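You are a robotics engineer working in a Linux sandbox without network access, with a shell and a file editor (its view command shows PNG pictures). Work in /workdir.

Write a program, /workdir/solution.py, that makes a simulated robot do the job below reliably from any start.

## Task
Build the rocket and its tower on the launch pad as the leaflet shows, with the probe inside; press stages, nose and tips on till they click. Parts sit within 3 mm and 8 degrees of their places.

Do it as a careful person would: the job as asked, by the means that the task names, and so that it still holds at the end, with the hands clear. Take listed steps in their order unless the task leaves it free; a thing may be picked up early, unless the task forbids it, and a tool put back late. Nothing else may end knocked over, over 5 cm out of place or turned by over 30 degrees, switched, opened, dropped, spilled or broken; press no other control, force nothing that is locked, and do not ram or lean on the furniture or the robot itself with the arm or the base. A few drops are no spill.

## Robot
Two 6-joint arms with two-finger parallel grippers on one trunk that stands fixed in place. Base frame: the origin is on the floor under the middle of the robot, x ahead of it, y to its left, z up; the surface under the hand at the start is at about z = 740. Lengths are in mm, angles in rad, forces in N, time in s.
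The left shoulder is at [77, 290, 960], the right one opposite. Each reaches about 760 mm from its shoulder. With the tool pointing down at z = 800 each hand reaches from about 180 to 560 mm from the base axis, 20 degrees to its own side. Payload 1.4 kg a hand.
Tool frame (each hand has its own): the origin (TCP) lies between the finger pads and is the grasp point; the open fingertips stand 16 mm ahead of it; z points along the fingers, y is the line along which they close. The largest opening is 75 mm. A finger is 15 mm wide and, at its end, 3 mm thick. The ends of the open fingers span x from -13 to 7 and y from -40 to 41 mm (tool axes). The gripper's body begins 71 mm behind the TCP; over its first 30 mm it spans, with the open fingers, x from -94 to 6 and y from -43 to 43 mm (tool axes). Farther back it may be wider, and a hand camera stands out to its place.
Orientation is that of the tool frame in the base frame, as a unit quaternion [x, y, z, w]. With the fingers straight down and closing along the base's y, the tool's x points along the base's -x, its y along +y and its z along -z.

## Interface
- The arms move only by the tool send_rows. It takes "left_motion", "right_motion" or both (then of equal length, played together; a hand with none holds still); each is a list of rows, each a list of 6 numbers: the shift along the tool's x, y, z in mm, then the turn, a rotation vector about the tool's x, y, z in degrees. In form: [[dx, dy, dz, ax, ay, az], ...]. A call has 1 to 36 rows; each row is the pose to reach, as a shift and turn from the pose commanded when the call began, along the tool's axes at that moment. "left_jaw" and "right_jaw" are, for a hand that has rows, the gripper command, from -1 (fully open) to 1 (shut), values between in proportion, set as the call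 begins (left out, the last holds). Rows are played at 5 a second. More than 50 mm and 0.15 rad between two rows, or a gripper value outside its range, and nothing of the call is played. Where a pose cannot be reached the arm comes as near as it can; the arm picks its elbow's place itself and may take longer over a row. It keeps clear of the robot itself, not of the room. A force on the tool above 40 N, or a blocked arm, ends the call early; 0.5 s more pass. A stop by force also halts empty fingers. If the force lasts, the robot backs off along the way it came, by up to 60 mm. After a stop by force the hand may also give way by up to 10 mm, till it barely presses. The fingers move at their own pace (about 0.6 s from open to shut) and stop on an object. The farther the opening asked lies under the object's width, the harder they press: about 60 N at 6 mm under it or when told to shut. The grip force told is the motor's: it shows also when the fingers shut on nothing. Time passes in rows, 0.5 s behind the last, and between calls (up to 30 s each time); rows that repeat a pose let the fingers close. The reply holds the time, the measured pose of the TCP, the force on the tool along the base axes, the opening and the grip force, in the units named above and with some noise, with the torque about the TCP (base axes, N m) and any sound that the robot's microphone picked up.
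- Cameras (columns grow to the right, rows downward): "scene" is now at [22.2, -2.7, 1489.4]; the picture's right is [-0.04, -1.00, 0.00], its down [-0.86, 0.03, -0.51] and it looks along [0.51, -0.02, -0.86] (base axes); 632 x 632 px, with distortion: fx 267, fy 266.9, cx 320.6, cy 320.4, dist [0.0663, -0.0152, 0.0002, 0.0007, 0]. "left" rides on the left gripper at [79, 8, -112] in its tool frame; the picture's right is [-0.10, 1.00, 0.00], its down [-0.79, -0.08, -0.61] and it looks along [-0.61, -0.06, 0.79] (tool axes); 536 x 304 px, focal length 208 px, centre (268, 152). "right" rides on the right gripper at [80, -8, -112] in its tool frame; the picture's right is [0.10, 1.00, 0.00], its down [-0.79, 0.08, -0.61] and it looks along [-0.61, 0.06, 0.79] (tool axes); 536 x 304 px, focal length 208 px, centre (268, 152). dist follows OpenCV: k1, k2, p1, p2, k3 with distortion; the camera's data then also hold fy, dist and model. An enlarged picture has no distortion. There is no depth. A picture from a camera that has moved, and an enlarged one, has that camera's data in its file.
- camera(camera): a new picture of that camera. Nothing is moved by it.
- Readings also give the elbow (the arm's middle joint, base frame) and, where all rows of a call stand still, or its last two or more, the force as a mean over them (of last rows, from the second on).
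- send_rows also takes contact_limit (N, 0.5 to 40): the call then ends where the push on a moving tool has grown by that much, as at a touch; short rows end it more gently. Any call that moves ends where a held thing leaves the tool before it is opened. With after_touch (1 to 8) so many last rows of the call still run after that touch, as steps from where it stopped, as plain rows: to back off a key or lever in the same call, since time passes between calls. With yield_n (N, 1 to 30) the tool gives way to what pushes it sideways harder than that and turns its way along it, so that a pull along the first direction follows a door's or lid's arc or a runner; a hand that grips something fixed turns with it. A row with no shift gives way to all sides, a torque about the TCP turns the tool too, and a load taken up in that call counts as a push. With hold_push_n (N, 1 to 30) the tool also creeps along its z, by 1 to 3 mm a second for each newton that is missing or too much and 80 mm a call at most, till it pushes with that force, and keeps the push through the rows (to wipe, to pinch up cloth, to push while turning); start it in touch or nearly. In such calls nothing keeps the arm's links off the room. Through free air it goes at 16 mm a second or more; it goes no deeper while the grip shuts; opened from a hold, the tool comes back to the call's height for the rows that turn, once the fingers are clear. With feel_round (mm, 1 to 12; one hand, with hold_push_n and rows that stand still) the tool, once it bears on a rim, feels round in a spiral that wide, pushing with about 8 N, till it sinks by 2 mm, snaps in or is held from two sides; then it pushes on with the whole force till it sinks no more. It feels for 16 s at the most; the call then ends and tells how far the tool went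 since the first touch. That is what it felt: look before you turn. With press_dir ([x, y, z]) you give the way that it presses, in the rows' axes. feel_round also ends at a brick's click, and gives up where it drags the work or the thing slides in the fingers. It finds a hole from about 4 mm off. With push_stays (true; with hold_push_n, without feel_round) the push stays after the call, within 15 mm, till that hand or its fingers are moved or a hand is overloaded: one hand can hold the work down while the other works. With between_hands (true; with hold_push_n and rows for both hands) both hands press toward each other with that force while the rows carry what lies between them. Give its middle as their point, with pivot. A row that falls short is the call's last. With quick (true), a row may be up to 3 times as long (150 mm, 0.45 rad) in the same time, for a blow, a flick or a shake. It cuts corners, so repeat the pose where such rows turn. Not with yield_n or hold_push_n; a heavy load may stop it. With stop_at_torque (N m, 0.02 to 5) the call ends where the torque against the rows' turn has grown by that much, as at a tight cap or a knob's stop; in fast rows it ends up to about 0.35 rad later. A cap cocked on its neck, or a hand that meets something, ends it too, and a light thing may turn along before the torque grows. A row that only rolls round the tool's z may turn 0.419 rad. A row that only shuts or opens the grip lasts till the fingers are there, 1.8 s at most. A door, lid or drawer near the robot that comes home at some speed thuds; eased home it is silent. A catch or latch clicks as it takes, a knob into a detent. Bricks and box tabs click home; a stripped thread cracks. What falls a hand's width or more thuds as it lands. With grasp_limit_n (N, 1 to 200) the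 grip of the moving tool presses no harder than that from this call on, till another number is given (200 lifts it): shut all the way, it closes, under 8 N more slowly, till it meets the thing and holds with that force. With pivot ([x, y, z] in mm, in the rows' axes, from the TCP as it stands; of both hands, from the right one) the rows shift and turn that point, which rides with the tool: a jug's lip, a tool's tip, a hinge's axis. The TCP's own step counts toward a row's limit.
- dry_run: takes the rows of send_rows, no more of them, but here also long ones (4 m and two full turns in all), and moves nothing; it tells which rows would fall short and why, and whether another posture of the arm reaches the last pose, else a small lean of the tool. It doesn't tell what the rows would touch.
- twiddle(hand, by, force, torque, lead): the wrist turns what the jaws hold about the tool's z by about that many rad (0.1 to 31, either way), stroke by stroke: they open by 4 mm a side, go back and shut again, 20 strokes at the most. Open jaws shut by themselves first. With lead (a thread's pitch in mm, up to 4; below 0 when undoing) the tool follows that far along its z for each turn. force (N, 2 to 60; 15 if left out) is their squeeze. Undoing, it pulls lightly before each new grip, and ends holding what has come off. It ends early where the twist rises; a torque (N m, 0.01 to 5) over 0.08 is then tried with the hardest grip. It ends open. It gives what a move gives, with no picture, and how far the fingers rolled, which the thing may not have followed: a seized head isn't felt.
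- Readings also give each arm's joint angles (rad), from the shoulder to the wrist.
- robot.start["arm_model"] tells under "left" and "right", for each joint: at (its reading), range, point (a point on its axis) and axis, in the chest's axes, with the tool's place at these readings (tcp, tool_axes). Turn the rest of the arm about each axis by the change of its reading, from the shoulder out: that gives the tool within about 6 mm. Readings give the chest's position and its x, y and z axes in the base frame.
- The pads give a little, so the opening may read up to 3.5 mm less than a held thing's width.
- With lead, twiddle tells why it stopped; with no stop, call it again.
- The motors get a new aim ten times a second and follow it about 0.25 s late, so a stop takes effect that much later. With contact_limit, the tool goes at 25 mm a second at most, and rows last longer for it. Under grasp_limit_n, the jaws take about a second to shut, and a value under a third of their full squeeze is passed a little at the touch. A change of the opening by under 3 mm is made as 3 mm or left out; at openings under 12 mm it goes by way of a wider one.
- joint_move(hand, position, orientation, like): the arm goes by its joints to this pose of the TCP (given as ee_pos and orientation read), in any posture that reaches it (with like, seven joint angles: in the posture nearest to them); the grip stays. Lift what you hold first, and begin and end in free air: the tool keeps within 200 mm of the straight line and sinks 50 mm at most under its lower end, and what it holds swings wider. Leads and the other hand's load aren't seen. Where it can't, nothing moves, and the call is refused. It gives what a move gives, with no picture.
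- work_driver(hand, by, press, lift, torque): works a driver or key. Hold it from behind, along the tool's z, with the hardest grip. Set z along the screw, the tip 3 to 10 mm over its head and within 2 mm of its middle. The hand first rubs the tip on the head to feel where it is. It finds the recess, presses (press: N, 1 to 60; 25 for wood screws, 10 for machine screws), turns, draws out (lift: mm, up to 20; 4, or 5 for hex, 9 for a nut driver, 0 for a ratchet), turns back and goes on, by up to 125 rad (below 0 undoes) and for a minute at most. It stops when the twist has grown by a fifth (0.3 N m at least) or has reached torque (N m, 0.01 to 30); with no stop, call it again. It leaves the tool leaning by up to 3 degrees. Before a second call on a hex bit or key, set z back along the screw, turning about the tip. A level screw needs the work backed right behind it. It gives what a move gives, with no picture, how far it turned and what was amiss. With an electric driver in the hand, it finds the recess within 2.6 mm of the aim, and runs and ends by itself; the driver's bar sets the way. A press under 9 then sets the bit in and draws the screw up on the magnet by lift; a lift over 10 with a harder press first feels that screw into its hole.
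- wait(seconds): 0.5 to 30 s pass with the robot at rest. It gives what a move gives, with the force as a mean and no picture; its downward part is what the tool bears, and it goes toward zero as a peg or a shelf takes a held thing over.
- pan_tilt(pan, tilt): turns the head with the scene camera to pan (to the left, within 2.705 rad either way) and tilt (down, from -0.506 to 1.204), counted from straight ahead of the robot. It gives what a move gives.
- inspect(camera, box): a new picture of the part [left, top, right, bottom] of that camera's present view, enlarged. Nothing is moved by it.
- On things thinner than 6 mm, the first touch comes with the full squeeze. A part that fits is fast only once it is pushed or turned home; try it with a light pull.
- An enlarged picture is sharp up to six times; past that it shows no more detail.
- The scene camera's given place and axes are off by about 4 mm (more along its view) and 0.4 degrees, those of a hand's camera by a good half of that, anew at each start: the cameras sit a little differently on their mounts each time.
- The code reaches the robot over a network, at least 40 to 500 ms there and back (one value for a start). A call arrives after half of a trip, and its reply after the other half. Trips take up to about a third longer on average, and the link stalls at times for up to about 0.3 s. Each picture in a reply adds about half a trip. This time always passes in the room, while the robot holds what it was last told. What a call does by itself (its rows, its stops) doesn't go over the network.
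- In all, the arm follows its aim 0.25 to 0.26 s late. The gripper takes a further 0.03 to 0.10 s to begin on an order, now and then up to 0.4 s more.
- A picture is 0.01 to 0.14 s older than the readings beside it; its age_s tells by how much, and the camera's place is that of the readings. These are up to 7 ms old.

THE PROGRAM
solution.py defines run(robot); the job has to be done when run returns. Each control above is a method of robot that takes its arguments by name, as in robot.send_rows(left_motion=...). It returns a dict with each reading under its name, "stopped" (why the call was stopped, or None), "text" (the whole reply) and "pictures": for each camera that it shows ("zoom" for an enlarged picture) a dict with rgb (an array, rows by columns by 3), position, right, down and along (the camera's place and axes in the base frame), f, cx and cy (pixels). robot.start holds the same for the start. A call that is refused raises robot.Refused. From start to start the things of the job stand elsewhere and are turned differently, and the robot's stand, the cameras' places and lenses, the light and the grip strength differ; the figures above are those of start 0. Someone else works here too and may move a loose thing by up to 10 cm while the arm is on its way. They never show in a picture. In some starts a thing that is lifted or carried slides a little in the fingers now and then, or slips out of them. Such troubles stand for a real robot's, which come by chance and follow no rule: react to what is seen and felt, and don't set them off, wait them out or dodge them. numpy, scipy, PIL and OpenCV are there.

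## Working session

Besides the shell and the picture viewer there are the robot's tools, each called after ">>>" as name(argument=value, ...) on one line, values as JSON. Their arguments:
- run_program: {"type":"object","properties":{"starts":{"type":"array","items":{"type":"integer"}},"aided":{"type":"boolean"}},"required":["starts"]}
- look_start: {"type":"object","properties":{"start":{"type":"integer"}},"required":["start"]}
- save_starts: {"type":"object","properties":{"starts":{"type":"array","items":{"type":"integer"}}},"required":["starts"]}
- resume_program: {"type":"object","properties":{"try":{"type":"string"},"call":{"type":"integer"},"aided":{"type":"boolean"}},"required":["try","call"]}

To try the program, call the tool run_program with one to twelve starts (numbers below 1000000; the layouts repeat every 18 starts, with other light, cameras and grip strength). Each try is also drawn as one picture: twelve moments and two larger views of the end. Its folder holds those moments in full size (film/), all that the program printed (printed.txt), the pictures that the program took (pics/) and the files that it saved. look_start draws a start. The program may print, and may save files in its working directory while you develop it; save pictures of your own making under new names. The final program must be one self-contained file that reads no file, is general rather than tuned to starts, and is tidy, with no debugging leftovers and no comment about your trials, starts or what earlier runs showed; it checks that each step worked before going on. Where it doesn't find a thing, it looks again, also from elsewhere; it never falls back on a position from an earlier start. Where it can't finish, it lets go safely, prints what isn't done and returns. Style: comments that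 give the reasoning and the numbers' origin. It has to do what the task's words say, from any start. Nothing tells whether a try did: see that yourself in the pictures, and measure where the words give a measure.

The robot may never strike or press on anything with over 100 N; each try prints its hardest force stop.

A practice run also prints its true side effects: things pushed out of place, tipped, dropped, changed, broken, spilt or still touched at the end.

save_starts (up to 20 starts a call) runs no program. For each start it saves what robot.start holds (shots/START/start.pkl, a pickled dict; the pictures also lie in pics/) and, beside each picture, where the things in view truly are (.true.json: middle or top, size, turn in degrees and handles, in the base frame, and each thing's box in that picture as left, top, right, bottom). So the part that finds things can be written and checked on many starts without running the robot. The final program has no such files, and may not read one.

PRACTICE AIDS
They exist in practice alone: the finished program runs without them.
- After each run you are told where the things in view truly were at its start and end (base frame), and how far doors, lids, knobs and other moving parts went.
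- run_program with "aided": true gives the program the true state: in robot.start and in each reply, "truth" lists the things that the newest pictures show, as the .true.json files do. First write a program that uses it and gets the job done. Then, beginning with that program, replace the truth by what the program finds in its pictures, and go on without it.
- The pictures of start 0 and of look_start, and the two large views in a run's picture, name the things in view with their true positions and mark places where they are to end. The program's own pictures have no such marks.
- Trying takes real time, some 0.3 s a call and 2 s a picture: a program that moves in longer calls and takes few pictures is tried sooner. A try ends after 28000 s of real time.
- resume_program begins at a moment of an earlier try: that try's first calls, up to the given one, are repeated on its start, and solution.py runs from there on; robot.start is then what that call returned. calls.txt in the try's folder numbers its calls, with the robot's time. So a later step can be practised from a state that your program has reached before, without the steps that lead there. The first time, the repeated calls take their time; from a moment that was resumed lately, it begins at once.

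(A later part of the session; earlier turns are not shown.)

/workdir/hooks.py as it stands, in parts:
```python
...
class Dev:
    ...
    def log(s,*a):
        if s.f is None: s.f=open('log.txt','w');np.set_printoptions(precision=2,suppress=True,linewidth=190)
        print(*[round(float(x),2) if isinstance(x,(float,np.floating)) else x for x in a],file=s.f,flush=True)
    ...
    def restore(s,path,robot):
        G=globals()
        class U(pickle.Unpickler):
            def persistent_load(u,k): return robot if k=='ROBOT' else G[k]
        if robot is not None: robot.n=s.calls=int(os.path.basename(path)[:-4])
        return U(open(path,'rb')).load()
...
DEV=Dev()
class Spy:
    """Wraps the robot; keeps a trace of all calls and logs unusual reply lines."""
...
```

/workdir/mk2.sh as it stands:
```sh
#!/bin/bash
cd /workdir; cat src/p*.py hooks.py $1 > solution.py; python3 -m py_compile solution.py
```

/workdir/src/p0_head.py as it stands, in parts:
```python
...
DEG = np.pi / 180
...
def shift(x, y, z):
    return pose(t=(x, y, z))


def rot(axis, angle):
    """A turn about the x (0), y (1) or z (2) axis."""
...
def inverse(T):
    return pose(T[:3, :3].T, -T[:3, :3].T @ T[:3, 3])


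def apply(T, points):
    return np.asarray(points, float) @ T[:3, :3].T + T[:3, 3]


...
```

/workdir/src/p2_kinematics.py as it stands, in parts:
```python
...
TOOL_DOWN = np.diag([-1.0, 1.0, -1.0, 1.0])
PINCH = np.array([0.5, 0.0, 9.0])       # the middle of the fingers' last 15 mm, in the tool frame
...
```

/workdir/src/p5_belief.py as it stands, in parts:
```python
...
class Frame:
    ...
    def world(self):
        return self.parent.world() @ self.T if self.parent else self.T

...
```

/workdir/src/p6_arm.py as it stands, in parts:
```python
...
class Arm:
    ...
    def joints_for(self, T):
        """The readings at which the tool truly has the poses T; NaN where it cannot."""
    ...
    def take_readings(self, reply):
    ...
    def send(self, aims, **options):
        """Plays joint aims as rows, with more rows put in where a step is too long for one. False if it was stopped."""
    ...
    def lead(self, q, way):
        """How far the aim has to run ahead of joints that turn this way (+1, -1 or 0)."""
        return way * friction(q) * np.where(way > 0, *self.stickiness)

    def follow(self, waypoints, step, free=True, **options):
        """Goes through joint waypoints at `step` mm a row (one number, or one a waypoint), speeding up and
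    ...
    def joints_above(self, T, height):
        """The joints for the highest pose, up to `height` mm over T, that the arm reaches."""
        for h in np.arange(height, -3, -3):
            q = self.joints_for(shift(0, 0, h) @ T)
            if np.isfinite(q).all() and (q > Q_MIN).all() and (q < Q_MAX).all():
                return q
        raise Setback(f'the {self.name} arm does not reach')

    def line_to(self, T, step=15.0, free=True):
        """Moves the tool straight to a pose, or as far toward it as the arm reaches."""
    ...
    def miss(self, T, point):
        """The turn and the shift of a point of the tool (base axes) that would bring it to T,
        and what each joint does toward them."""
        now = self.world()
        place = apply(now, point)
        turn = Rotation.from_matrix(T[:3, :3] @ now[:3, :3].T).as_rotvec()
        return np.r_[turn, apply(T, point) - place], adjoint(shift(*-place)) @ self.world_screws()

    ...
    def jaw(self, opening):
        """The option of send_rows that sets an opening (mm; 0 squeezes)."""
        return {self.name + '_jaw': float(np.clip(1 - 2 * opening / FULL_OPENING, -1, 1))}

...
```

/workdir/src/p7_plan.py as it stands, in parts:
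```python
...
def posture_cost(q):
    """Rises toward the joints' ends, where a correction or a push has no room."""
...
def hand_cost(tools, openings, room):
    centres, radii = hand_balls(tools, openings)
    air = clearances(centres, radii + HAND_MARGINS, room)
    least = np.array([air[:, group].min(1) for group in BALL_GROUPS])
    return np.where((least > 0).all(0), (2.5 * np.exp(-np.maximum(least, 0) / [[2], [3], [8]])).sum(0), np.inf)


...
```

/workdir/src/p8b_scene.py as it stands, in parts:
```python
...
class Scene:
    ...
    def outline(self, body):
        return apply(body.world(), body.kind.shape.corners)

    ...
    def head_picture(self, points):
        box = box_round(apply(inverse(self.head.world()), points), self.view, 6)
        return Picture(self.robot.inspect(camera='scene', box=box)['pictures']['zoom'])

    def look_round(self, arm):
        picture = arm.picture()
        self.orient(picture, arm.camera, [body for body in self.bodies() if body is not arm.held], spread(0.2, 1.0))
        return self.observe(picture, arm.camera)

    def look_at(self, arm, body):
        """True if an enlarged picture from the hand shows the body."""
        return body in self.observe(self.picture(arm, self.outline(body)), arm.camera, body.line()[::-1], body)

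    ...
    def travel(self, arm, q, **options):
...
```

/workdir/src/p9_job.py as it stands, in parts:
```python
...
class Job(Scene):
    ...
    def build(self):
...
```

```bash
cd /workdir; cat src/p7_plan.py; cat src/p8b_scene.py
```

```text
# ---------------------------------------------------------------------------
# Planning: which hand, which grip, and where to put a part down if one grip cannot do it all.
# Everything stands on the table, so a hand that is clear at a pose is clear straight above it too.
# ---------------------------------------------------------------------------

FINGER_GAP = 5.0        # mm of air on each side of a part that the open fingers need at the least
MOVE_COST = 6.0         # an extra put-down counts as much as a tight and stretched grip
# Safety margins (mm) grow from the fingertips, whose place is known best, toward the arm.
HAND_MARGINS = np.r_[np.tile(0.8 + 0.04 * (16 - FINGER_BALLS[:, 2]), 2), np.full(len(HAND_BALLS), 5.0)]
BALL_GROUPS = [HAND_MARGINS < 1.4, (HAND_MARGINS >= 1.4) & (HAND_MARGINS < 5), HAND_MARGINS >= 5]


# Columns round the robot's crossbar, mast and arm mounts that it keeps its hands out of, mapped with dry_run.
OWN_FRAME = np.array([(0, 0, 0, 166, 480, 0, 860), (0, 0, 0, 0, 0, 61, 1600)]
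                     + [(65, y, 0, 0, 0, 65, 1005) for y in (-300, 300)], float)
FRAME_BALLS = np.r_[HAND_BALLS, [(0, y, z, 10) for y in (-20, 20) for z in (8, -40)]]


def frame_air(arm, q):
    """Air between the robot's frame and the hand as the robot reckons it, less the 10 mm that an aim runs ahead."""
    tools = arm.base @ forward(q)
    centres = FRAME_BALLS[:, :3] @ tools[:, :3, :3].transpose(0, 2, 1) + tools[:, None, :3, 3]
    return (distances(centres, OWN_FRAME) - FRAME_BALLS[:, 3]).min(1) - 10


def clearances(centres, radii, room):
    """Air (n, m) round balls (n, m, 3): over the table and from the columns near them."""
    air = centres[..., 2] - TABLE_Z
    if len(centres):
        low, high = centres.min((0, 1)), centres.max((0, 1))
        reach = room[:, 3:6].sum(1)[:, None] + radii.max() + 30
        near = room[((room[:, :2] > low[:2] - reach) & (room[:, :2] < high[:2] + reach)).all(1)
                    & (room[:, 6] > (centres[..., 2] - radii).min() - 30)]
        for k in range(0, len(centres), 64):
            air[k:k + 64] = np.minimum(air[k:k + 64], distances(centres[k:k + 64], near))
    return air - radii


def posture_cost(q):
    """Rises toward the joints' ends, where a correction or a push has no room."""
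    room = np.minimum(q - Q_MIN, Q_MAX - q) - [0.05, 0.05, 0.03, 0.05, 0.06, 0.08]
    cost = (np.exp(-np.maximum(room, 0) / [0.1, 0.1, 0.22, 0.12, 0.15, 0.1]) * [2, 2, 4, 3, 3, 2]).sum(-1)
    # The elbow's last 20 degrees add only 8 mm of reach, and there the readings are least true.
    cost += 12 * np.exp(-np.maximum(room[..., 2], 0) / 0.11) + 0.4 * q[..., 4] ** 2
    return np.where((room > 0).all(-1), cost, np.inf)


def strain(q, points):
    """The robot ends a call when a joint lags by about 10 degrees. This passes 1 where a push of
    28 N (a usual click) straight down at `points`, in the arm's frame, would bring one that far."""
    frames = joint_frames(q)
    axes = np.stack([frames[:, k, :3, axis] for k, axis in enumerate(AXES)], 1)
    torques = np.cross(axes, points - frames[:, :6, :3, 3])[..., 2] * 28 / 1000
    return ((torques / STIFFNESS / (10 * DEG)) ** 4).sum(1)


def hand_cost(tools, openings, room):
    centres, radii = hand_balls(tools, openings)
    air = clearances(centres, radii + HAND_MARGINS, room)
    least = np.array([air[:, group].min(1) for group in BALL_GROUPS])
    return np.where((least > 0).all(0), (2.5 * np.exp(-np.maximum(least, 0) / [[2], [3], [8]])).sum(0), np.inf)


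class Router:
    """Weighs the ways of handling one part. `grips` are tool poses in its frame; if a hand holds it,
    that hold is the last of them. `troubles` are the (arm, tool pose) at which something has gone wrong."""

    def __init__(self, arms, kind, troubles=(), held=None):
        self.arms, self.kind, self.troubles = arms, kind, troubles
        self.grips, self.widths, self.sound = kind.grips, kind.widths, kind.sound
        if held is not None:
            # A hold that is there already is not given up for a millimetre less air at its release.
            self.grips = np.r_[self.grips, [inverse(held.T)]]
            self.widths, self.sound = np.r_[self.widths, held.parent.opening - 2], np.r_[self.sound, held.parent.sound]

    def costs(self, T, room, rise, pressed):
        """For the part at T: the cost (arm, grip) of holding it there and up to `rise` mm higher,
        and which of its like turns gives that cost."""
        tools = T @ self.kind.alike[:, None] @ self.grips
        lean = np.arctan2(-tools[..., 2, 0], -tools[..., 2, 2])
        level = np.abs(tools[..., 2, 1])
        # The hand's camera sees a part and what is under it best at a lean of about 25 degrees.
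        base = ((lean - 25 * DEG) / (35 * DEG)) ** 2 + 8 * level + 3 * ~self.sound
        possible = (level < 0.7) & (lean > -55 * DEG) & (lean < 101 * DEG)
        openings = np.broadcast_to(self.widths, base.shape)[possible] + 2 * FINGER_GAP
        tools = tools[possible]
        costs = np.full((len(self.arms),) + base.shape, np.inf)
        for cost, arm in zip(costs, self.arms):
            q = arm.joints_for(tools)
            with np.errstate(invalid='ignore'):
                c = base[possible] + np.maximum(posture_cost(q),
                                                0.7 * posture_cost(arm.joints_for(shift(0, 0, rise) @ tools)))
                if pressed:
                    c += np.fmin(strain(q, apply(inverse(arm.base), T[:3, 3])), 8)
            for trouble in (T for other, T in self.troubles if other is arm):
                c += 4 * np.exp(-(((tools - trouble)[:, :3] / [0.35, 0.35, 0.35, 30]) ** 2).sum((1, 2)))
            ok = np.isfinite(c)
            if ok.any():
                c[ok] += hand_cost(tools[ok], openings[ok], room)
                ok = np.isfinite(c)
            if ok.any():
                air = np.minimum(clearances(*link_balls(arm.base, q[ok]), room).min(1) - 12, frame_air(arm, q[ok]))
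                c[ok] += np.where(air > 0, 2 * np.exp(-np.maximum(air, 0) / 8), np.inf)
            cost[possible] = c
        return costs.min(1), costs.argmin(1)

    def station(self, T, room, rise=None, shorts=(0.0,), pressed=False):
        rise = rise or 0.5 * self.kind.height + 25
        found = [self.costs(shift(0, 0, short) @ T, room, rise - short, pressed) for short in shorts]
        costs = np.array([cost + short / 8 for (cost, _), short in zip(found, shorts)])
        best = costs.argmin(0)
        return Station(T, costs.min(0), np.choose(best, [turn for _, turn in found]), np.array(shorts)[best], False)

    def seat(self, T, room):
        station = self.station(T, room, self.kind.depth + 10, (0, 6, 12, 18) if self.kind is FIN else (0,), self.kind.clicks)
        return station._replace(cost=np.where(self.sound, station.cost, np.inf), seat=True)

    def hand(self, arm):
        cost = np.full((len(self.arms), len(self.grips)), np.inf)
        cost[self.arms.index(arm), -1] = 0
        return Station(None, cost, None, None, False)

    def between(self, spots, room, lying):
        """Stations at the freest of the spots before each arm and between the arms, at all turns;
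        with the part lying too, if it does so now."""
        air = np.minimum(distances(spots, room), 110)
        air[air < self.kind.shape.radius * 0.5 + 25] = -np.inf
        stations = []
        for y in 3 * (0, 280, -280):
            merit = air - 0.2 * np.linalg.norm(spots[:, :2] - (400, y), axis=1)
            if np.isfinite(merit.max()):
                spot = spots[merit.argmax()]
                air[np.linalg.norm(spots - spot, axis=1) < 100] = -np.inf
                for rest in [np.eye(4)] + lying:
                    stations += [self.station(on_table(*spot[:2], yaw * DEG) @ rest, room)
                                 for yaw in range(0, 360 // len(self.kind.alike) if rest[2, 2] > 0.99 else 360, 15)]
        return [station for station in stations if np.isfinite(station.cost.min())]


# A pose at which a part may be taken or left. For each arm and grip it has a cost, the like turn of the
# part that this needs, and how far short of the pose it is let go where the fingers cannot follow (a fin).
Station = collections.namedtuple('Station', 'T cost turn short seat')


def best_move(start, end):
    cost = start.cost + end.cost
    return cost.min(), np.unravel_index(cost.argmin(), cost.shape)


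def best_detour(start, end, stations):
    """The cost of the cheapest way by one or two of the stations, and the first of them."""
    if not stations:
        return np.inf, None
    costs = np.array([s.cost.ravel() for s in stations])
    onward = (costs + end.cost.ravel()).min(1)
    onward = np.minimum(onward, [((costs + c).min(1) + onward).min() + MOVE_COST for c in costs])
    total = (costs + start.cost.ravel()).min(1) + MOVE_COST + onward
    return total.min(), stations[total.argmin()]


def climb(arm, q):
    """Joints on a way up from q in steps of 20 mm: straight up, and toward the shoulder where the arm is too short."""
    T = forward(q)
    inward, back, way = -unit(T[:2, 3]), 0, [q]
    for up in range(20, 260, 20):
        while not (higher := backward(shift(*inward * back, up) @ T))[2] > Q_MIN[2] + up / 1000 and back < 300:
            back += 5
        if np.isfinite(higher).all():
            way.append(np.clip(higher, Q_MIN, Q_MAX))
    return np.array(way)


def travel_path(arm, goal, room, load):
    """A way from where the arm is up, across and down to the joints `goal`, and the pace (mm a row)
    that the air along it allows. `load` are balls in the tool frame."""
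    widened = room + [0, 0, 0, 0, 0, 80, 0]     # a thing may have been moved since it was last seen

    def survey(q):
        """The air at each of some joints, and a cost for it. A fast tool strays by centimetres."""
        tools = arm.shoulder.world() @ forward(q + arm.errors[0])
        carried = load[:, :3] @ tools[:, :3, :3].transpose(0, 2, 1) + tools[:, None, :3, 3], load[:, 3]
        centres, radii = zip(hand_balls(tools, arm.opening), link_balls(arm.base, q), carried)
        centres, radii = np.concatenate(centres, 1), np.concatenate(radii)
        air = np.minimum(clearances(centres, radii, room).min(1), frame_air(arm, q) + 10)
        unsafe = clearances(centres[:, ::4], radii[::4], widened).min(1) < 10
        return air, np.maximum(35 - air, 0) ** 2 / 15 + 200 * (air < 3) + 4 * unsafe

    def across(a, b):
        return np.linspace(a, b, int(np.abs(b - a) @ [500, 500, 400, 250, 180, 130] / 25) + 3)[1:-1]

    def effort(a, b):
        return np.abs(b - a) @ [30, 30, 30, 12, 9, 6]

    def climbing(way):
        """Going straight up or down is safe however little air there is."""
        places = forward(way)[:, :2, 3]
        return np.cumsum(2 + np.clip(np.linalg.norm(places - places[0], axis=1) / 10, 0.05, 1) * survey(way)[1])

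    ups, downs = climb(arm, arm.q), climb(arm, goal)
    leave, arrive = climbing(ups), climbing(downs)
    best = np.inf, None
    for bound, i, j in sorted((leave[i] + arrive[j] + effort(a, b), i, j)
                              for i, a in enumerate(ups) for j, b in enumerate(downs) if i % 2 == j % 2 == 0):
        if bound < best[0]:
            middle = np.vstack([ups[i], across(ups[i], downs[j]), downs[j]])
            total = bound + survey(middle)[1].sum()
            if total < best[0]:
                best = total, np.vstack([ups[1:i], middle, downs[:j][::-1]])
    DEV.log('    travel', len(best[1]), survey(best[1])[0].round()[::2].astype(int))  # dev
    return best[1], np.clip(0.8 * survey(best[1])[0], 8, 45)
# ---------------------------------------------------------------------------
# The scene: all bodies, the cameras that measure them, and the arms' ways between them
# ---------------------------------------------------------------------------

SHAPE_ERROR = spread(0.15, 0.1)             # how well the shapes above match the real parts
UNPLACED = spread((0, 0, 20), (30, 30, 0))  # all that is known is that it rests on the table
SLID = spread((2, 8, 2), (4, 0.5, 4))       # how a part may slide between the pads, along the tool's axes
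JOLTED = spread(2.0, (1.0, 1.0, 3.0))       # and how it may have moved in its seat
LEANING = spread(7, 4)
IN_RACK = spread((1.0, 0.3, 1.0), (1.5, 0.4, 0.2))


def box_round(points, view, zoom):
    """The part of a camera's view that shows some points (in its frame), enlarged by no more than `zoom`."""
    pixels = np.clip(view.pixels(points), 0, view.size)
    half = view.size * np.clip(((np.ptp(pixels, axis=0) + 24) / view.size).max(), 1 / zoom, 1) / 2
    middle = np.clip((pixels.min(0) + pixels.max(0)) / 2, half, view.size - half)
    return [int(round(v)) for v in (*(middle - half), *(middle + half))]


class Scene:
    def __init__(self, robot):
        self.robot, self.belief, self.rng = robot, Belief(), np.random.default_rng(0)
        self.arms = [Arm(robot, self.belief, name) for name in ('left', 'right')]
        self.head = None
        self.pad, rack = Body(self.belief, PAD), Body(self.belief, RACK)
        self.stock = ([self.pad, rack] + [Body(self.belief, FIN, rack, slot, IN_RACK) for slot in RACK_SLOTS]
                      + [Body(self.belief, kind) for kind, _, _ in STEPS if kind is not FIN])
        self.clutter, self.spots = np.zeros((0, 7)), None

    def bodies(self):
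        """Those whose places are known."""
        return [body for body in self.stock if not any(b.lost for b in body.line())]

    def room(self, *without):
        return np.vstack([b.kind.room(b.world()) for b in self.bodies() if b not in without] + [self.clutter])

    def outline(self, body):
        return apply(body.world(), body.kind.shape.corners)

    # -- measuring --

    def things(self, arm):
        """The bodies and a hand: the one given, or else one that holds something."""
        arm = arm or next((arm for arm in self.arms if arm.held), None)
        return [(b.kind.shape, b.world()) for b in self.bodies()] + (arm.own_shapes(arm.world()) if arm else [])

    def fit(self, body, picture, camera, looser=0):
        """Fits one body in a picture from the frame `camera`. Also gives what that measures in the filter."""
        pivot = body.world()
        A = adjoint(inverse(pivot)) @ (body.jacobian() - camera.jacobian())
        return Fit(picture, camera.world() @ picture.turn, self.things(camera.parent), [self.bodies().index(body)],
                   pivot, A @ self.belief.P @ A.T + looser, self.rng), A

    def measure(self, body, picture, camera, wary=False):
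        """True if the body's edges are met about where they are expected. It also tries whether
        a held one has slid in the fingers and, if `wary`, whether any other has shifted a little."""
        fit, A = self.fit(body, picture, camera)
        held = isinstance(body.parent, Arm)
        if (wary or held) and fit.count and fit.share < 0.85:
            if held:
                sigma, axes = SLID, inverse(body.T) @ shift(*PINCH)
            elif body.parent:
                sigma, axes = JOLTED, np.eye(4)
            else:
                sigma = 2 * ON_TABLE if body.world()[2, 2] > 0.999 else np.maximum(2 * ON_TABLE, spread(6, 2))
                axes = inverse(body.world()) @ self.middle(body)
            B = adjoint(axes) * sigma
            wider, _ = self.fit(body, picture, camera, B @ B.T)
            if wider.share > max(fit.share + 0.15, 0.58):
                DEV.log('    slid', body.kind.name, fit.share, wider.share, wider.twist / spread(1, 1))  # dev
                body.loosen(sigma, axes)
                fit = wider
        body.last = (fit.count, fit.share, fit.surprise if fit.count else 0)  # dev
        if fit.share > 0.45 and fit.surprise < 5:
            self.belief.update(A, *fit.measurement(SHAPE_ERROR))
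            body.doubts = 0
            return True
        body.doubts += fit.count > 30 and fit.share < 0.3
        return False

    def orient(self, picture, camera, bodies, floor):
        """Fits some bodies as a whole: that tells the camera's error more surely than any one of them.
        `floor` allows for the errors of their own poses. True if enough of them was met."""
        T = camera.world()
        A = adjoint(inverse(T)) @ (self.pad.jacobian() - camera.jacobian())
        fit = Fit(picture, T, self.things(camera.parent), [self.bodies().index(body) for body in bodies], T,
                  A @ self.belief.P @ A.T, self.rng)
        DEV.log('      pic orient', fit.count, fit.share, fit.twist / spread(1, 1))  # dev
        if fit.share > 0.3:
            self.belief.update(A, *fit.measurement(floor))
        return fit.share > 0.3

    def observe(self, picture, camera, bodies=None, focus=None):
        """Measures some bodies or all, one in the hand last. Gives those that were met."""
        bodies = sorted(bodies or self.bodies(), key=lambda body: isinstance(body.parent, Arm))
        seen = [body for body in bodies if self.measure(body, picture, camera, body is focus)]
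        DEV.observed(self, picture, camera, bodies)  # dev
        return seen

    def picture(self, arm, points):
        """A picture from the hand, enlarged on some points by up to four times."""
        return arm.picture(box_round(apply(inverse(arm.camera.world()), points), arm.view, 4))

    def head_picture(self, points):
        box = box_round(apply(inverse(self.head.world()), points), self.view, 6)
        return Picture(self.robot.inspect(camera='scene', box=box)['pictures']['zoom'])

    def look_round(self, arm):
        picture = arm.picture()
        self.orient(picture, arm.camera, [body for body in self.bodies() if body is not arm.held], spread(0.2, 1.0))
        return self.observe(picture, arm.camera)

    def look_at(self, arm, body):
        """True if an enlarged picture from the hand shows the body."""
        return body in self.observe(self.picture(arm, self.outline(body)), arm.camera, body.line()[::-1], body)

    def viewpoints(self, body):
        """Free poses of the hands over a body, as (arm, joints), those that show most of its edges first."""
        centre, room, found = self.middle(body)[:3, 3], self.room(), []
        index = self.bodies().index(body)
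        for arm, heading, lean, ahead, up in itertools.product(self.arms, (-50, -15, 15, 50), (0, 20, 40),
                                                               (-40, 20, 70), (70, 140)):
            toward = np.arctan2(*(centre - arm.base[:3, 3])[1::-1]) + heading * DEG
            T = shift(*centre) @ rot(2, toward) @ shift(ahead, 0, up) @ rot(1, -lean * DEG) @ TOOL_DOWN
            q = arm.joints_for(T)
            if (np.isfinite(posture_cost(q)) and frame_air(arm, q[None]) > 10
                    and clearances(*hand_balls(T[None], FULL_OPENING), room).min() > 20):
                edges = Edges(arm.view, T @ arm.camera.T, self.things(None) + arm.own_shapes(T), [index], 0)
                found.append((arm.view.inside(edges.pixel, 15).sum() / (100 + up), arm, q))
        return [(arm, q) for merit, arm, q in sorted(found, key=lambda option: -option[0]) if merit > 0.08]

    def look_for(self, body):
        """True if a body shows from one of the three best viewpoints that are well apart."""
        views = self.viewpoints(body)
        for _ in range(3):
            if views:
                arm, q = views[0]
                self.travel(arm, q)
                self.look_round(arm)
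                if self.look_at(arm, body):
                    return True
                views = [view for view in views if view[0] is not arm or np.abs(view[1] - q).max() > 0.5]
        return False

    def calibrate(self, arm):
        """The hand's camera is degrees off at first: three views of the table show by how much."""
        pad = self.pad.world()[:3, 3]
        toward = np.arctan2(*(pad - arm.base[:3, 3])[1::-1])
        for heading, lean in ((0, 25), (35, 15), (-35, 30)):
            T = (shift(min(pad[0], 510), pad[1], TABLE_Z + 215) @ rot(2, toward + heading * DEG) @ shift(-120, 0, 0)
                 @ rot(1, -lean * DEG) @ TOOL_DOWN)
            q = arm.joints_for(T)
            if np.isfinite(q).all():
                self.travel(arm, np.clip(q, Q_MIN, Q_MAX))
                picture = arm.picture()
                if self.orient(picture, arm.camera, self.bodies(), spread(0.3, 2.0)):
                    self.observe(picture, arm.camera)

    # -- finding --

    def as_kind(self, body):
        """A body with all that stands on it."""
        things = [(b.kind.shape, inverse(body.world()) @ b.world()) for b in self.stock if body in b.line()]
        return body.kind if len(things) == 1 else Assembly(things)

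    def relocate(self, plan, camera, wanted):
        """Seeks some bodies anywhere in a plan. Those that it does not show stay as they were."""
        survey = Survey(plan, self.rng, None if self.pad in wanted else self.pad.world())
        wanted = [body for body in wanted if not any(b in wanted for b in body.line()[1:])]
        for body in self.bodies():
            if not any(b in wanted for b in body.line()):
                survey.strike_out(body.kind.shape, body.world())
        kinds = [self.as_kind(body) for body in wanted]
        found = survey.find(kinds)
        placed = []
        while found:
            # Like bodies go to the nearest of the places found.
            _, i, j = min((np.linalg.norm((body.world() - T)[:3, 3]), i, j) for i, body in enumerate(wanted)
                          for j, (kind, T) in enumerate(found) if kinds[i] is kind and body not in placed)
            body, T = wanted[i], found.pop(j)[1]
            DEV.log('  found', body.kind.name, T[:3, 3], round(T[2, 2], 2), 'was', body.world()[:3, 3] if not body.lost else '-')  # dev
            # One that touches another may lean on it.
            leans = self.spots is not None and not body.kind in (PAD, RACK) and distances(
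                apply(T, body.kind.shape.corners), self.room(body)).min() < 2
            self.rest(body, T, LEANING if leans else 0.6 * ON_TABLE)
            body.lost, body.built, body.doubts = False, body is self.pad, 0
            placed.append(body)
        for body in placed:
            # It was found relative to the camera, and so shares the camera's error.
            self.unsettle(body, UNPLACED)
            A = adjoint(inverse(self.middle(body)))[2:5] @ (body.jacobian() - camera.jacobian())
            self.belief.update(A, np.diag((0.4 * ON_TABLE[2:5]) ** -2), np.zeros(3))
            self.measure(body, plan, camera)
        return survey

    def rest(self, body, T, sigma):
        """Puts a body on the table. One that lies may do so at a somewhat other slope than its kind's,
        and the tail may have rolled any of its slots up."""
        if T[2, 2] < 0.99:
            sigma = np.maximum(sigma, spread((4, 4, 0), (0, 0, 0.7)))
        body.put(None, T, spread((0, 0, 20 * (body.kind is TAIL and T[2, 2] < 0.99)), 0))
        self.unsettle(body, sigma)

    def unsettle(self, body, sigma):
        """Allows that a body has moved; `sigma` holds along the base's axes, about the body's middle."""
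        body.loosen(sigma, inverse(body.world()) @ self.middle(body))

    def middle(self, body):
        return shift(*apply(body.world(), body.kind.shape.centre))

    def unsure(self):
        return [body for body in self.stock
                if body.lost or (body.doubts > 1 and not body.built and not isinstance(body.parent, Arm))]

    def survey(self):
        """Takes the whole table in from the head, with the arms out of the way."""
        for arm in self.arms:
            self.park(arm)
        if self.head is None:
            self.robot.pan_tilt(pan=0.0, tilt=0.95)
            self.view = Picture(self.robot.camera(camera='scene')['pictures']['scene'])
            self.head = Frame(self.belief, None, self.view.given, spread(0.4, 4.0))
        view, side = self.view, 0.5 * self.view.f
        corners = view.pixels(apply(inverse(view.given), [(x, y, TABLE_Z) for x in PLAN_X for y in PLAN_Y]))
        low, high = np.clip(corners.min(0), 0, view.size), np.clip(corners.max(0), 0, view.size) - side
        lefts, tops = (np.linspace(a, b, int((b - a) / (0.95 * side)) + 2) for a, b in zip(low, high))
        tiles = [Picture(self.robot.inspect(camera='scene', box=[int(v) for v in (u, v, u + side, v + side)])
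                         ['pictures']['zoom']) for v in tops for u in lefts]
        plan = table_plan(tiles, self.head.world())
        DEV.plan(plan, tiles)  # dev
        loose = [body for body in self.bodies() if not body.built and not isinstance(body.parent, Arm)]
        for body in loose:
            if not self.measure(body, plan, self.head):
                body.doubts = 2
        survey = self.relocate(plan, self.head, self.unsure())
        if self.spots is None:
            self.clutter, self.spots = survey.clutter(), survey.spots()
        DEV.observed(self, plan, self.head, self.bodies())  # dev

    def glance(self, arm):
        """Seeks what is in doubt in one picture from the hand."""
        picture = arm.picture()
        self.observe(picture, arm.camera)
        if self.unsure():
            self.relocate(table_plan([picture], arm.camera.world()), arm.camera, self.unsure())

    def search(self):
        """The head does not see behind the rocket or close under itself: the hands look there."""
        for x, y, lean in ((270, 130, -20), (400, 130, 15), (400, 350, 10), (480, 150, 35)):
            for arm in self.arms:
                if any(body.lost for body in self.stock):
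                    T = shift(x, y * arm.side, TABLE_Z + 230) @ rot(2, -20 * DEG * arm.side) @ rot(1, -lean * DEG)
                    self.travel(arm, arm.joints_above(shift(0, 0, -60) @ T @ TOOL_DOWN, 60))
                    self.glance(arm)

    # -- moving --

    def load(self, arm):
        """Balls in the tool frame that cover what the hand holds."""
        if arm.held is None:
            return np.zeros((0, 4))
        corners = arm.held.kind.shape.corners
        corners = corners[::len(corners) // 60 + 1]
        return np.c_[apply(arm.held.T, corners), np.full(len(corners), 2.0)]

    def park(self, arm):
        if np.abs(arm.q - arm.park).max() > 0.1:
            arm.follow(*travel_path(arm, arm.park, self.room(arm.held), self.load(arm)))

    def travel(self, arm, q, **options):
        for other in self.arms:
            if other is not arm:
                self.park(other)
        arm.follow(*travel_path(arm, q, self.room(arm.held), self.load(arm)), **options)
        if arm.calls > 15:
            arm.resync()
        if arm.q[2] < -50 * DEG:
            arm.take_readings(self.robot.wait(seconds=3))     # a stretched arm is slow to come to rest
```

```bash
cd /workdir; cat > tmp/body_x.py <<'E'
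def run(robot):
    job=DEV.restore('/workdir/runs/031_start41/ck/726.pkl',Spy(robot))
    arm=job.arms[0];body=arm.held;DEV.save=False
    job.build()
    tower,beam=job.placed[-2:];upright=job.goal(18)
    def show(what):
        job.head_picture(job.outline(tower))
        tr=[(x['centre'],x['tilt']) for x in job.robot.truth if 'tower' in x['name']]
        DEV.log('XX',what,tr,'tool',(inverse(upright)@arm.world())[:3,3]);return tr[1][0][1]
    show('built')
    room=job.room(beam);opts=[]
    for a,lean,heading in itertools.product(job.arms,range(55,86,10),(-15,0,15)):
        T=upright@shift(0,0,105)@rot(2,heading*DEG)@rot(1,-lean*DEG)@TOOL_DOWN@shift(*-PINCH)
        tools=np.array([shift(*upright[:3,:2]@d)@T for d in ((-45,0),(0,0),(0,5))])
        q=a.joints_for(tools)
        c=(posture_cost(q)+hand_cost(tools,np.full(3,48.),room)).max()+abs(heading)/10
        DEV.log('opt',a.name,lean,heading,c)
        if np.isfinite(c): opts.append((c,len(opts),a,tools))
    _,_,arm,tools=min(opts)
    job.travel(arm,arm.joints_above(tools[0],0),**arm.jaw(48))
    job.look_round(arm);job.look_at(arm,tower);show('before')
    arm.line_to(tools[1],8.0);job.look_round(arm);show('astride')
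    def side(): return apply(inverse(upright)@arm.world(),PINCH)[1]
    def turn_to(y):
        rate=(inverse(upright)[:3,:3]@arm.miss(arm.world(),PINCH)[1][3:,0])[1]
        return np.eye(6)[0]*(y-side())/rate
    for push,rows in ((7,36),(7,72),(7,18),(9,36),(5,36),(7,36),(7,10)):
        DEV.log('XX trial',push,rows)
        arm.follow([arm.q+turn_to(12+push)],4.0,free=False);show('pushed')
        goal=arm.q+turn_to(6);goal=goal+arm.lead(goal,np.sign(goal-arm.q))
        arm.send(np.linspace(arm.aim,goal,rows+1)[1:]);show('eased')
        arm.take_readings(job.robot.wait(seconds=5));y=show('RESULT')
        arm.follow([arm.q+turn_to(-12-2.5)],4.0,free=False);show('tipped')
        arm.follow([arm.q+turn_to(0)],4.0,free=False);show('free')
E
./mk2.sh tmp/body_x.py
```

```text
(no output)
```

>>> resume_program(try="031_start41", call=726, aided=true)

```text
start 41: the program ran to its end; ended at 1450 s after 113 calls; force stops 0; side effects: none; picture: runs/034_start41/film.png
truly, at the start (base frame, mm): rocket tail middle [683.0, -109.0, 774.0], turned 178.0 degrees; rocket fin middle [381.0, -34.0, 766.0], turned 0.0 degrees; rocket fin middle [381.0, -70.0, 766.0], turned 0.0 degrees; rocket fin middle [381.0, -106.0, 766.0], turned 0.0 degrees; rocket fin middle [381.0, -142.0, 766.0], turned 0.0 degrees; space probe middle [452.0, 137.0, 755.0], turned -102.0 degrees; side booster middle [430.0, -370.0, 777.0], turned -134.0 degrees; side booster middle [411.0, -434.0, 777.0], turned 132.0 degrees; side booster middle [647.0, -247.0, 777.0], turned -112.0 degrees; launch tower middle [631.0, 95.0, 817.0], turned -73.0 degrees; tower arm middle [495.0, -320.0, 746.0], turned -7.0 degrees; lower tank middle [568.0, 262.0, 767.0], turned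 72.0 degrees; tapered collar middle [555.0, 60.0, 755.0], turned 1.0 degrees; upper tank middle [458.0, 57.0, 759.0], turned 10.0 degrees; nose cone middle [398.0, 223.0, 758.0], turned -156.0 degrees; booster tip middle [409.0, -253.0, 754.0], turned -68.0 degrees
truly, at the end (base frame, mm): rocket tail middle [560.0, -119.0, 787.0], turned -180.0 degrees; rocket fin middle [560.0, -83.0, 791.0], turned 91.0 degrees; rocket fin middle [524.0, -121.0, 792.0], turned -175.0 degrees; rocket fin middle [560.0, -156.0, 792.0], turned -90.0 degrees; side booster middle [593.0, -86.0, 790.0], turned -59.0 degrees; side booster middle [594.0, -152.0, 790.0], turned 141.0 degrees; side booster middle [527.0, -152.0, 790.0], turned 33.0 degrees; side booster middle [527.0, -86.0, 790.0], turned -135.0 degrees; launch tower middle [560.0, -29.0, 830.0], turned -90.0 degrees; tower arm middle [560.0, -57.0, 898.0], turned -90.0 degrees; lower tank middle [560.0, -119.0, 840.0], turned 40.0 degrees; tapered collar middle [560.0, -119.0, 874.0], turned 24.0 degrees; upper tank middle [560.0, -119.0, 899.0], turned -34.0 degrees; nose cone middle [560.0, -119.0, 939.0], turned 142.0 degrees; booster tip middle [527.0, -152.0, 833.0], turned 35.0 degrees; booster tip middle [594.0, -153.0, 834.0], turned 84.0 degrees
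```

```bash
cd /workdir; grep -E "XX|opt|!!" runs/034_start41/log.txt | cut -c1-200
```

```text
XX built [([560.0, -31.0, 830.0], 2), ([561.0, -61.0, 898.0], 6)] tool [  2.35   7.74 168.44]
opt left 55 -15 inf
opt left 55 0 inf
opt left 55 15 inf
opt left 65 -15 inf
opt left 65 0 inf
opt left 65 15 inf
opt left 75 -15 inf
opt left 75 0 4.79
opt left 75 15 inf
opt left 85 -15 inf
opt left 85 0 5.19
opt left 85 15 inf
opt right 55 -15 inf
opt right 55 0 inf
opt right 55 15 inf
opt right 65 -15 inf
opt right 65 0 inf
opt right 65 15 inf
opt right 75 -15 inf
opt right 75 0 4.75
opt right 75 15 inf
opt right 85 -15 inf
opt right 85 0 5.24
opt right 85 15 inf
XX before [([560.0, -31.0, 830.0], 2), ([561.0, -61.0, 898.0], 6)] tool [-55.22  -0.36 106.18]
XX astride [([560.0, -31.0, 830.0], 2), ([561.0, -61.0, 898.0], 6)] tool [-10.22  -0.01 108.04]
XX trial 7 36
XX pushed [([560.0, -27.0, 830.0], 2), ([560.0, -52.0, 899.0], 3)] tool [-18.34  14.53 107.92]
XX eased [([560.0, -29.0, 830.0], 0), ([561.0, -57.0, 898.0], 5)] tool [-15.22   9.36 107.86]
XX RESULT [([560.0, -29.0, 830.0], 0), ([561.0, -57.0, 898.0], 5)] tool [-15.1    8.8  107.91]
XX tipped [([570.0, -30.0, 833.0], 8), ([580.0, -58.0, 900.0], 9)] tool [ -2.87 -11.82 107.68]
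XX free [([569.0, -30.0, 833.0], 8), ([579.0, -59.0, 900.0], 9)] tool [ -7.45  -3.73 107.8 ]
XX trial 7 72
XX pushed [([563.0, -24.0, 831.0], 4), ([566.0, -47.0, 901.0], 2)] tool [-19.34  17.17 107.75]
XX eased [([560.0, -29.0, 830.0], 0), ([560.0, -57.0, 898.0], 5)] tool [-14.7    9.38 107.6 ]
XX RESULT [([560.0, -29.0, 830.0], 0), ([560.0, -57.0, 898.0], 5)] tool [-14.39   8.96 107.61]
XX tipped [([561.0, -31.0, 830.0], 2), ([562.0, -60.0, 898.0], 6)] tool [ -1.69 -14.2  107.61]
XX free [([560.0, -29.0, 830.0], 0), ([561.0, -57.0, 898.0], 5)] tool [ -7.18  -3.78 107.7 ]
XX trial 7 18
XX pushed [([560.0, -25.0, 831.0], 3), ([560.0, -48.0, 900.0], 1)] tool [-18.93  16.87 107.76]
XX eased [([560.0, -29.0, 830.0], 0), ([560.0, -57.0, 898.0], 5)] tool [-14.27   9.04 107.75]
XX RESULT [([560.0, -29.0, 830.0], 0), ([560.0, -57.0, 898.0], 5)] tool [-13.37   7.67 108.05]
XX tipped [([561.0, -31.0, 830.0], 2), ([562.0, -60.0, 898.0], 6)] tool [ -1.61 -14.15 108.03]
XX free [([560.0, -31.0, 830.0], 2), ([560.0, -60.0, 898.0], 6)] tool [ -6.91  -4.24 107.85]
XX trial 9 36
XX pushed [([559.0, -23.0, 831.0], 5), ([559.0, -45.0, 901.0], 1)] tool [-19.93  18.76 107.99]
XX eased [([560.0, -29.0, 830.0], 0), ([561.0, -57.0, 898.0], 5)] tool [-13.86   8.25 107.93]
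XX RESULT [([560.0, -29.0, 830.0], 0), ([561.0, -57.0, 898.0], 5)] tool [-13.41   7.61 108.03]
XX tipped [([561.0, -31.0, 830.0], 1), ([562.0, -59.0, 898.0], 6)] tool [ -1.85 -13.63 107.9 ]
XX free [([560.0, -29.0, 830.0], 0), ([561.0, -57.0, 898.0], 5)] tool [ -7.27  -3.58 108.09]
XX trial 5 36
XX pushed [([560.0, -26.0, 830.0], 3), ([560.0, -50.0, 900.0], 2)] tool [-18.14  15.9  107.82]
XX eased [([560.0, -29.0, 830.0], 0), ([560.0, -57.0, 898.0], 5)] tool [-14.36   9.39 108.08]
XX RESULT [([560.0, -29.0, 830.0], 0), ([560.0, -57.0, 898.0], 5)] tool [-14.04   8.65 107.88]
XX tipped [([561.0, -31.0, 830.0], 2), ([562.0, -61.0, 898.0], 6)] tool [ -1.43 -14.42 107.93]
XX free [([560.0, -29.0, 830.0], 0), ([561.0, -57.0, 898.0], 5)] tool [ -6.92  -4.03 107.93]
XX trial 7 36
XX pushed [([559.0, -24.0, 831.0], 4), ([560.0, -47.0, 901.0], 1)] tool [-19.11  17.46 108.14]
XX eased [([560.0, -29.0, 830.0], 0), ([560.0, -57.0, 898.0], 5)] tool [-14.36   9.48 107.97]
XX RESULT [([560.0, -29.0, 830.0], 0), ([560.0, -57.0, 898.0], 5)] tool [-14.04   9.03 108.01]
XX tipped [([561.0, -31.0, 830.0], 2), ([562.0, -60.0, 898.0], 6)] tool [ -1.28 -14.2  108.05]
XX free [([560.0, -29.0, 830.0], 0), ([560.0, -57.0, 898.0], 5)] tool [ -6.9   -3.79 108.19]
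XX trial 7 10
XX pushed [([559.0, -24.0, 831.0], 4), ([559.0, -47.0, 901.0], 1)] tool [-18.97  17.51 108.31]
XX eased [([560.0, -29.0, 830.0], 0), ([560.0, -57.0, 898.0], 5)] tool [-14.16   9.51 108.32]
XX RESULT [([560.0, -29.0, 830.0], 0), ([560.0, -57.0, 898.0], 5)] tool [-13.93   9.03 108.32]
XX tipped [([561.0, -31.0, 830.0], 2), ([563.0, -61.0, 898.0], 6)] tool [ -1.04 -14.66 108.04]
XX free [([560.0, -29.0, 830.0], 0), ([560.0, -57.0, 898.0], 4)] tool [ -7.26  -3.25 108.17]
```

```bash
cd /workdir; grep -n -E "lifted False|did not get|SETBACK" runs/029_start*/log.txt | cut -c1-160; n=$(grep -n "lifted False" runs/029_start47/log.txt | head -1 | cut -d: -f1); sed -n $((n-14)),$((n+12))p runs/029_start47/log.txt | cut -c1-220;  n=$(grep -n "did not get" runs/029_start47/log.txt | head -1 | cut -d: -f1); sed -n $((n-10)),$((n+3))p runs/029_start47/log.txt | cut -c1-260
```

```text
runs/029_start36/log.txt:888:!! SETBACK the left arm did not get where it was sent
runs/029_start36/log.txt:901:!! SETBACK the left arm did not get where it was sent
runs/029_start36/log.txt:912:!! SETBACK the nose is not between the fingers
runs/029_start36/log.txt:918:!! SETBACK no way is found to fit the nose
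runs/029_start36/log.txt:919:!! SETBACK no way is found to fit the nose
runs/029_start36/log.txt:920:!! SETBACK no way is found to fit the nose
runs/029_start36/log.txt:921:!! SETBACK no way is found to fit the nose
runs/029_start38/log.txt:1038:!! SETBACK the tower arm has slipped out
runs/029_start38/log.txt:1039:!! SETBACK the tower arm is not in the hand
runs/029_start41/log.txt:618:!! SETBACK the tip is not where it was
runs/029_start41/log.txt:1092:!! SETBACK the tower arm does not go in
runs/029_start41/log.txt:1096:!! SETBACK the tower arm has been laid down unseen
runs/029_start41/log.txt:1102:!! SETBACK no way is found to fit the tower arm
runs/029_start41/log.txt:1103:!! SETBACK no way is found to fit the tower arm
runs/029_start41/log.txt:1104:!! SETBACK no way is found to fit the tower arm
runs/029_start47/log.txt:779:!! SETBACK the right arm did not get where it was sent
runs/029_start47/log.txt:1055:  lifted False [ 0.  0.  0. -0. -0. -0.] 12.8
runs/029_start47/log.txt:1132:  lifted False [ 0. -0.  0. -0.  0.  0.] 21.2
runs/029_start47/log.txt:1134:!! SETBACK the tower arm has been laid down unseen
runs/029_start47/log.txt:1195:!! SETBACK the left arm did not get where it was sent
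      pic err tower [  2.42 -12.84   0.59] tilt 0.34 1
    slid [ 1.76 -0.86  1.28] [-0.03  0.34  0.15] F [-0.3, 0.0, 2.3]
      pic 213 padd:26/1.00/0.1 tower:282/0.97/0.9
      pic err tower [  2.21 -13.33  -0.34] tilt 0.08 0
    left [ 0.01 -0.24  0.35] [ 0.09 -0.02  0.53] F [1.4, -0.8, -0.1]
== step 19 pick tower arm right cost 38.29 lean 37 at [ 634. -215.  761.] table short 0.0 t 1838 call 804
    travel 68 [ 39  54  79 120 153 174 174 174 174 174 174 174 174 174 174 174 174 174 174 174 174 174 174 174 174 174 174 174 174 174 174 174 174 146]
    travel 75 [147 174 174 174 174 174 174 174 174 174 174 174 174 174 174 174 174 174 174 174 174 174 174 174 174 174 174 174 174 174 157 133 110  80  64  63  41  30]
      pic orient 222 0.92 [-0.05 -0.1   0.05 -0.43  0.31  0.77]
      pic 214 towem:222/0.90/0.7
      pic 215 towem:434/0.73/1.1
  gripped 12.8 after 2 [ 0.27 -0.56 -0.04  1.36 -0.32 -0.06]
      pic 216 towem:310/0.38/3.3
      pic err tower arm [ 4.31 -5.2  -0.2 ] tilt 0.83 1
  lifted False [ 0.  0.  0. -0. -0. -0.] 12.8
== step 19 deliver tower arm right cost 33.96 lean 37 at [392. 120. 762.] table short 0.0 t 1859 call 816
    travel 56 [ 32  51  63  67  94 119 116  96  79  67  61  56  47  39  46  59  77  99 123 144 161 174 174 162 151 131  91  52]
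      pic orient 130 0.84 [-0.    0.12  0.01  0.68 -0.01  0.17]
    slid tower arm 0.47 0.74 [ -0.48   0.69  30.09   6.66 -26.12   1.3 ]
      pic 217 padd:90/0.78/0.7 tower:34/0.97/0.1 towem:162/0.74/2.7
      pic err tower arm [ 1.49 -9.96  1.05] tilt 0.84 0
    slid tower arm 0.7 0.87 [ 0.24 -0.95 -0.04  2.68 -0.03 -1.51]
      pic 218 towem:300/0.87/0.7
      pic err tower arm [ 2.85 -7.82 -0.02] tilt 0.16 0
  put down [-0.   -0.45 -0.6   3.77 -0.28  0.91] [1.4, 1.4, 0.9]
      pic 219 towem:372/0.75/0.6
      pic err tower arm [ 4.41 -8.57  0.23] tilt 0.0 0
    press 20 [ 0.83 -1.14  1.76] [-0.21 -0.4  -0.39] F [1.7, -1.4, 1.2]
    !! heard: snap
    !! stopped in row 3 (left hand): the arm was blocked; the commanded pose is now the measured one
    press 24 [ 1.73 -0.3   0.29] [-0.08 -0.62 -0.57] F [-0.8, 1.4, 1.8]
      pic 157 padd:31/0.94/0.4 taill:69/0.96/0.2 lowek:467/0.97/0.8
      pic err lower tank [ -0.87 -14.01  -0.62] tilt 0.24 0
    left [ 0.32 -0.03 -0.01] [-0.07  0.33  0.02] F [0.1, -0.6, -0.6]
== step 14 pick collar right cost 3.26 lean 30 at [466. 122. 761.] seat short 0 t 1323 call 597
    travel 77 [163 173 174 170 156 143 138 141 153 160 170 174 174 174 174 174 174 174 174 174 174 174 174 174 174 174 174 174 174 174 174 174 174 174 174 174 174 164 128]
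    travel 80 [147 174 174 174 174 174 174 174 174 174 174 174 174 174 174 174 174 174 174 174 174 174 174 174 174 174 166 156 140 129 124 112 101  91  94 101 115 119  82  44]
!! SETBACK the right arm did not get where it was sent
      pic 158 padd:207/0.73/1.4 finn:19/0.33/0.1 boosr:31/0.84/0.6 collr:100/0.98/0.4 uppek:98/0.98/0.3 probe:51/0.95/0.3 nosee:50/0.70/0.0 tower:25/0.96/0.0
== step 14 pick collar right cost 3.37 lean 30 at [464. 124. 761.] seat short 0 t 1335 call 604
    travel 17 [68 88 89 91 93 95 98 66 32]
```

```bash
cd /workdir; cat src/p0_head.py | sed -n 1,77p; sed -n 1,95p src/p5_belief.py; cat ed.py lib.py
```

```text
import collections
import itertools

import cv2
import numpy as np
from scipy.spatial import ConvexHull
from scipy.spatial.transform import Rotation

# ---------------------------------------------------------------------------
# Poses (4 x 4 matrices, mm) and twists (turn in rad, then shift in mm)
# ---------------------------------------------------------------------------

TABLE_Z = 740.0
DEG = np.pi / 180


def pose(R=None, t=(0, 0, 0)):
    T = np.eye(4)
    if R is not None:
        T[:3, :3] = R
    T[:3, 3] = t
    return T


def shift(x, y, z):
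    return pose(t=(x, y, z))


def rot(axis, angle):
    """A turn about the x (0), y (1) or z (2) axis."""
    T = np.eye(4)
    i, j = (axis + 1) % 3, (axis + 2) % 3
    T[i, i] = T[j, j] = np.cos(angle)
    T[j, i] = np.sin(angle)
    T[i, j] = -T[j, i]
    return T


def inverse(T):
    return pose(T[:3, :3].T, -T[:3, :3].T @ T[:3, 3])


def apply(T, points):
    return np.asarray(points, float) @ T[:3, :3].T + T[:3, 3]


def small_pose(twist):
    return pose(Rotation.from_rotvec(twist[:3]).as_matrix(), twist[3:])


def twist_of(T):
    return np.r_[Rotation.from_matrix(T[:3, :3]).as_rotvec(), T[:3, 3]]


def adjoint(T):
    """Takes a twist in the frame T to the same twist in T's parent frame."""
    A = np.zeros((6, 6))
    A[:3, :3] = A[3:, 3:] = T[:3, :3]
    A[3:, :3] = np.cross(T[:3, 3], T[:3, :3].T).T
    return A


def unit(v):
    return v / (np.linalg.norm(v, axis=-1, keepdims=True) + 1e-12)


def wrap(angle, period=2 * np.pi):
    return (angle + period / 2) % period - period / 2


def yaw_of(T):
    return np.arctan2(T[1, 0], T[0, 0])


def on_table(x, y, yaw=0.0):
    return shift(x, y, TABLE_Z) @ rot(2, yaw)

# ---------------------------------------------------------------------------
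# What is known: one Kalman filter holds the errors of the arms, of the cameras and of all poses,
# so that each picture improves both the things in it and the arm that carries the camera.
# ---------------------------------------------------------------------------

def spread(turn, move):
    """Standard deviations of a twist, from degrees and mm (one number, or one an axis)."""
    return np.r_[np.broadcast_to(turn, 3) * DEG, np.broadcast_to(move, 3)]


class Belief:
    SIZE = 300      # six numbers for each frame and 25 for each arm, with room to spare

    def __init__(self):
        self.P = np.zeros((self.SIZE, self.SIZE))
        self.members, self.used = [], 0

    def enrol(self, member, count):
        self.members.append(member)
        self.used += count
        return slice(self.used - count, self.used)

    def reset(self, slot, covariance):
        self.P[slot], self.P[:, slot] = 0, 0
        self.P[slot, slot] = covariance

    def update(self, A, information, pull):
        """Takes in a measurement of A x, given in information form about the present values."""
        PA = self.P @ A.T
        damping = np.linalg.inv(np.eye(len(A)) + information @ A @ PA)
        step = PA @ damping @ pull
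        self.P -= PA @ damping @ information @ PA.T
        self.P = (self.P + self.P.T) / 2
        for member in self.members:
            member.correct(step[member.slot])


class Frame:
    """An estimated pose T in a parent frame (None: the base). Its error is a twist in itself."""

    def __init__(self, belief, parent, T, sigma):
        self.belief, self.slot = belief, belief.enrol(self, 6)
        self.put(parent, T, sigma)

    def put(self, parent, T, sigma, axes=np.eye(4)):
        """Starts afresh; `sigma` holds along `axes`, a pose in this frame."""
        self.parent, self.T = parent, T
        self.belief.reset(self.slot, 0)
        self.loosen(sigma, axes)

    def loosen(self, sigma, axes=np.eye(4)):
        B = adjoint(axes) * sigma
        self.belief.P[self.slot, self.slot] += B @ B.T

    def settle(self, T, sigma):
        """Takes it as known, to `sigma`, that the pose is T."""
        A = np.eye(Belief.SIZE)[self.slot]
        self.belief.update(A, np.diag(sigma ** -2), twist_of(inverse(self.T) @ T) / sigma ** 2)

    def correct(self, step):
        self.T = self.T @ small_pose(step)

    def world(self):
        return self.parent.world() @ self.T if self.parent else self.T

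    def jacobian(self):
        """This frame's twist in the base frame for each error in the filter."""
        J = self.parent.jacobian() if self.parent else np.zeros((6, Belief.SIZE))
        J[:, self.slot] += adjoint(self.world())
        return J


class Body(Frame):
    """A thing on the table, in the rack, in a hand or on the rocket."""

    def __init__(self, belief, kind, parent=None, T=np.eye(4), sigma=np.zeros(6)):
        self.kind = kind
        self.built = False          # has it been put in its place, and checked there?
        self.clicked = False
        self.lost = parent is None
        self.doubts = 0             # pictures in a row that should have shown it and did not
        super().__init__(belief, parent, T, sigma)

    def relabel(self, turn):
        """Turns its frame by one of the turns after which it is the same."""
        self.T, A, P = self.T @ turn, adjoint(inverse(turn)), self.belief.P
        P[self.slot] = A @ P[self.slot]
        P[:, self.slot] = P[:, self.slot] @ A.T

    def line(self):
        """It, and the bodies that it stands on."""
        return [self] + (self.parent.line() if isinstance(self.parent, Body) else [])


class Fit:
def sub(path, old, new, count=1):
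    s=open(path).read()
    assert s.count(old)>=1, (path, old)
    open(path,'w').write(s.replace(old,new,count))
def between(path, start, end, new):
    s=open(path).read()
    a=s.index(start);b=s.index(end,a) if end else len(s)
    open(path,'w').write(s[:a]+new+s[b:])
import glob,pickle,time,os,sys
for _f in sorted(glob.glob('/workdir/src/p*.py'))+['/workdir/hooks.py']: exec(compile(open(_f).read(),_f,'exec'))
np.set_printoptions(precision=2,suppress=True,linewidth=170)
DEV.f=sys.stdout;DEV.save=False
```

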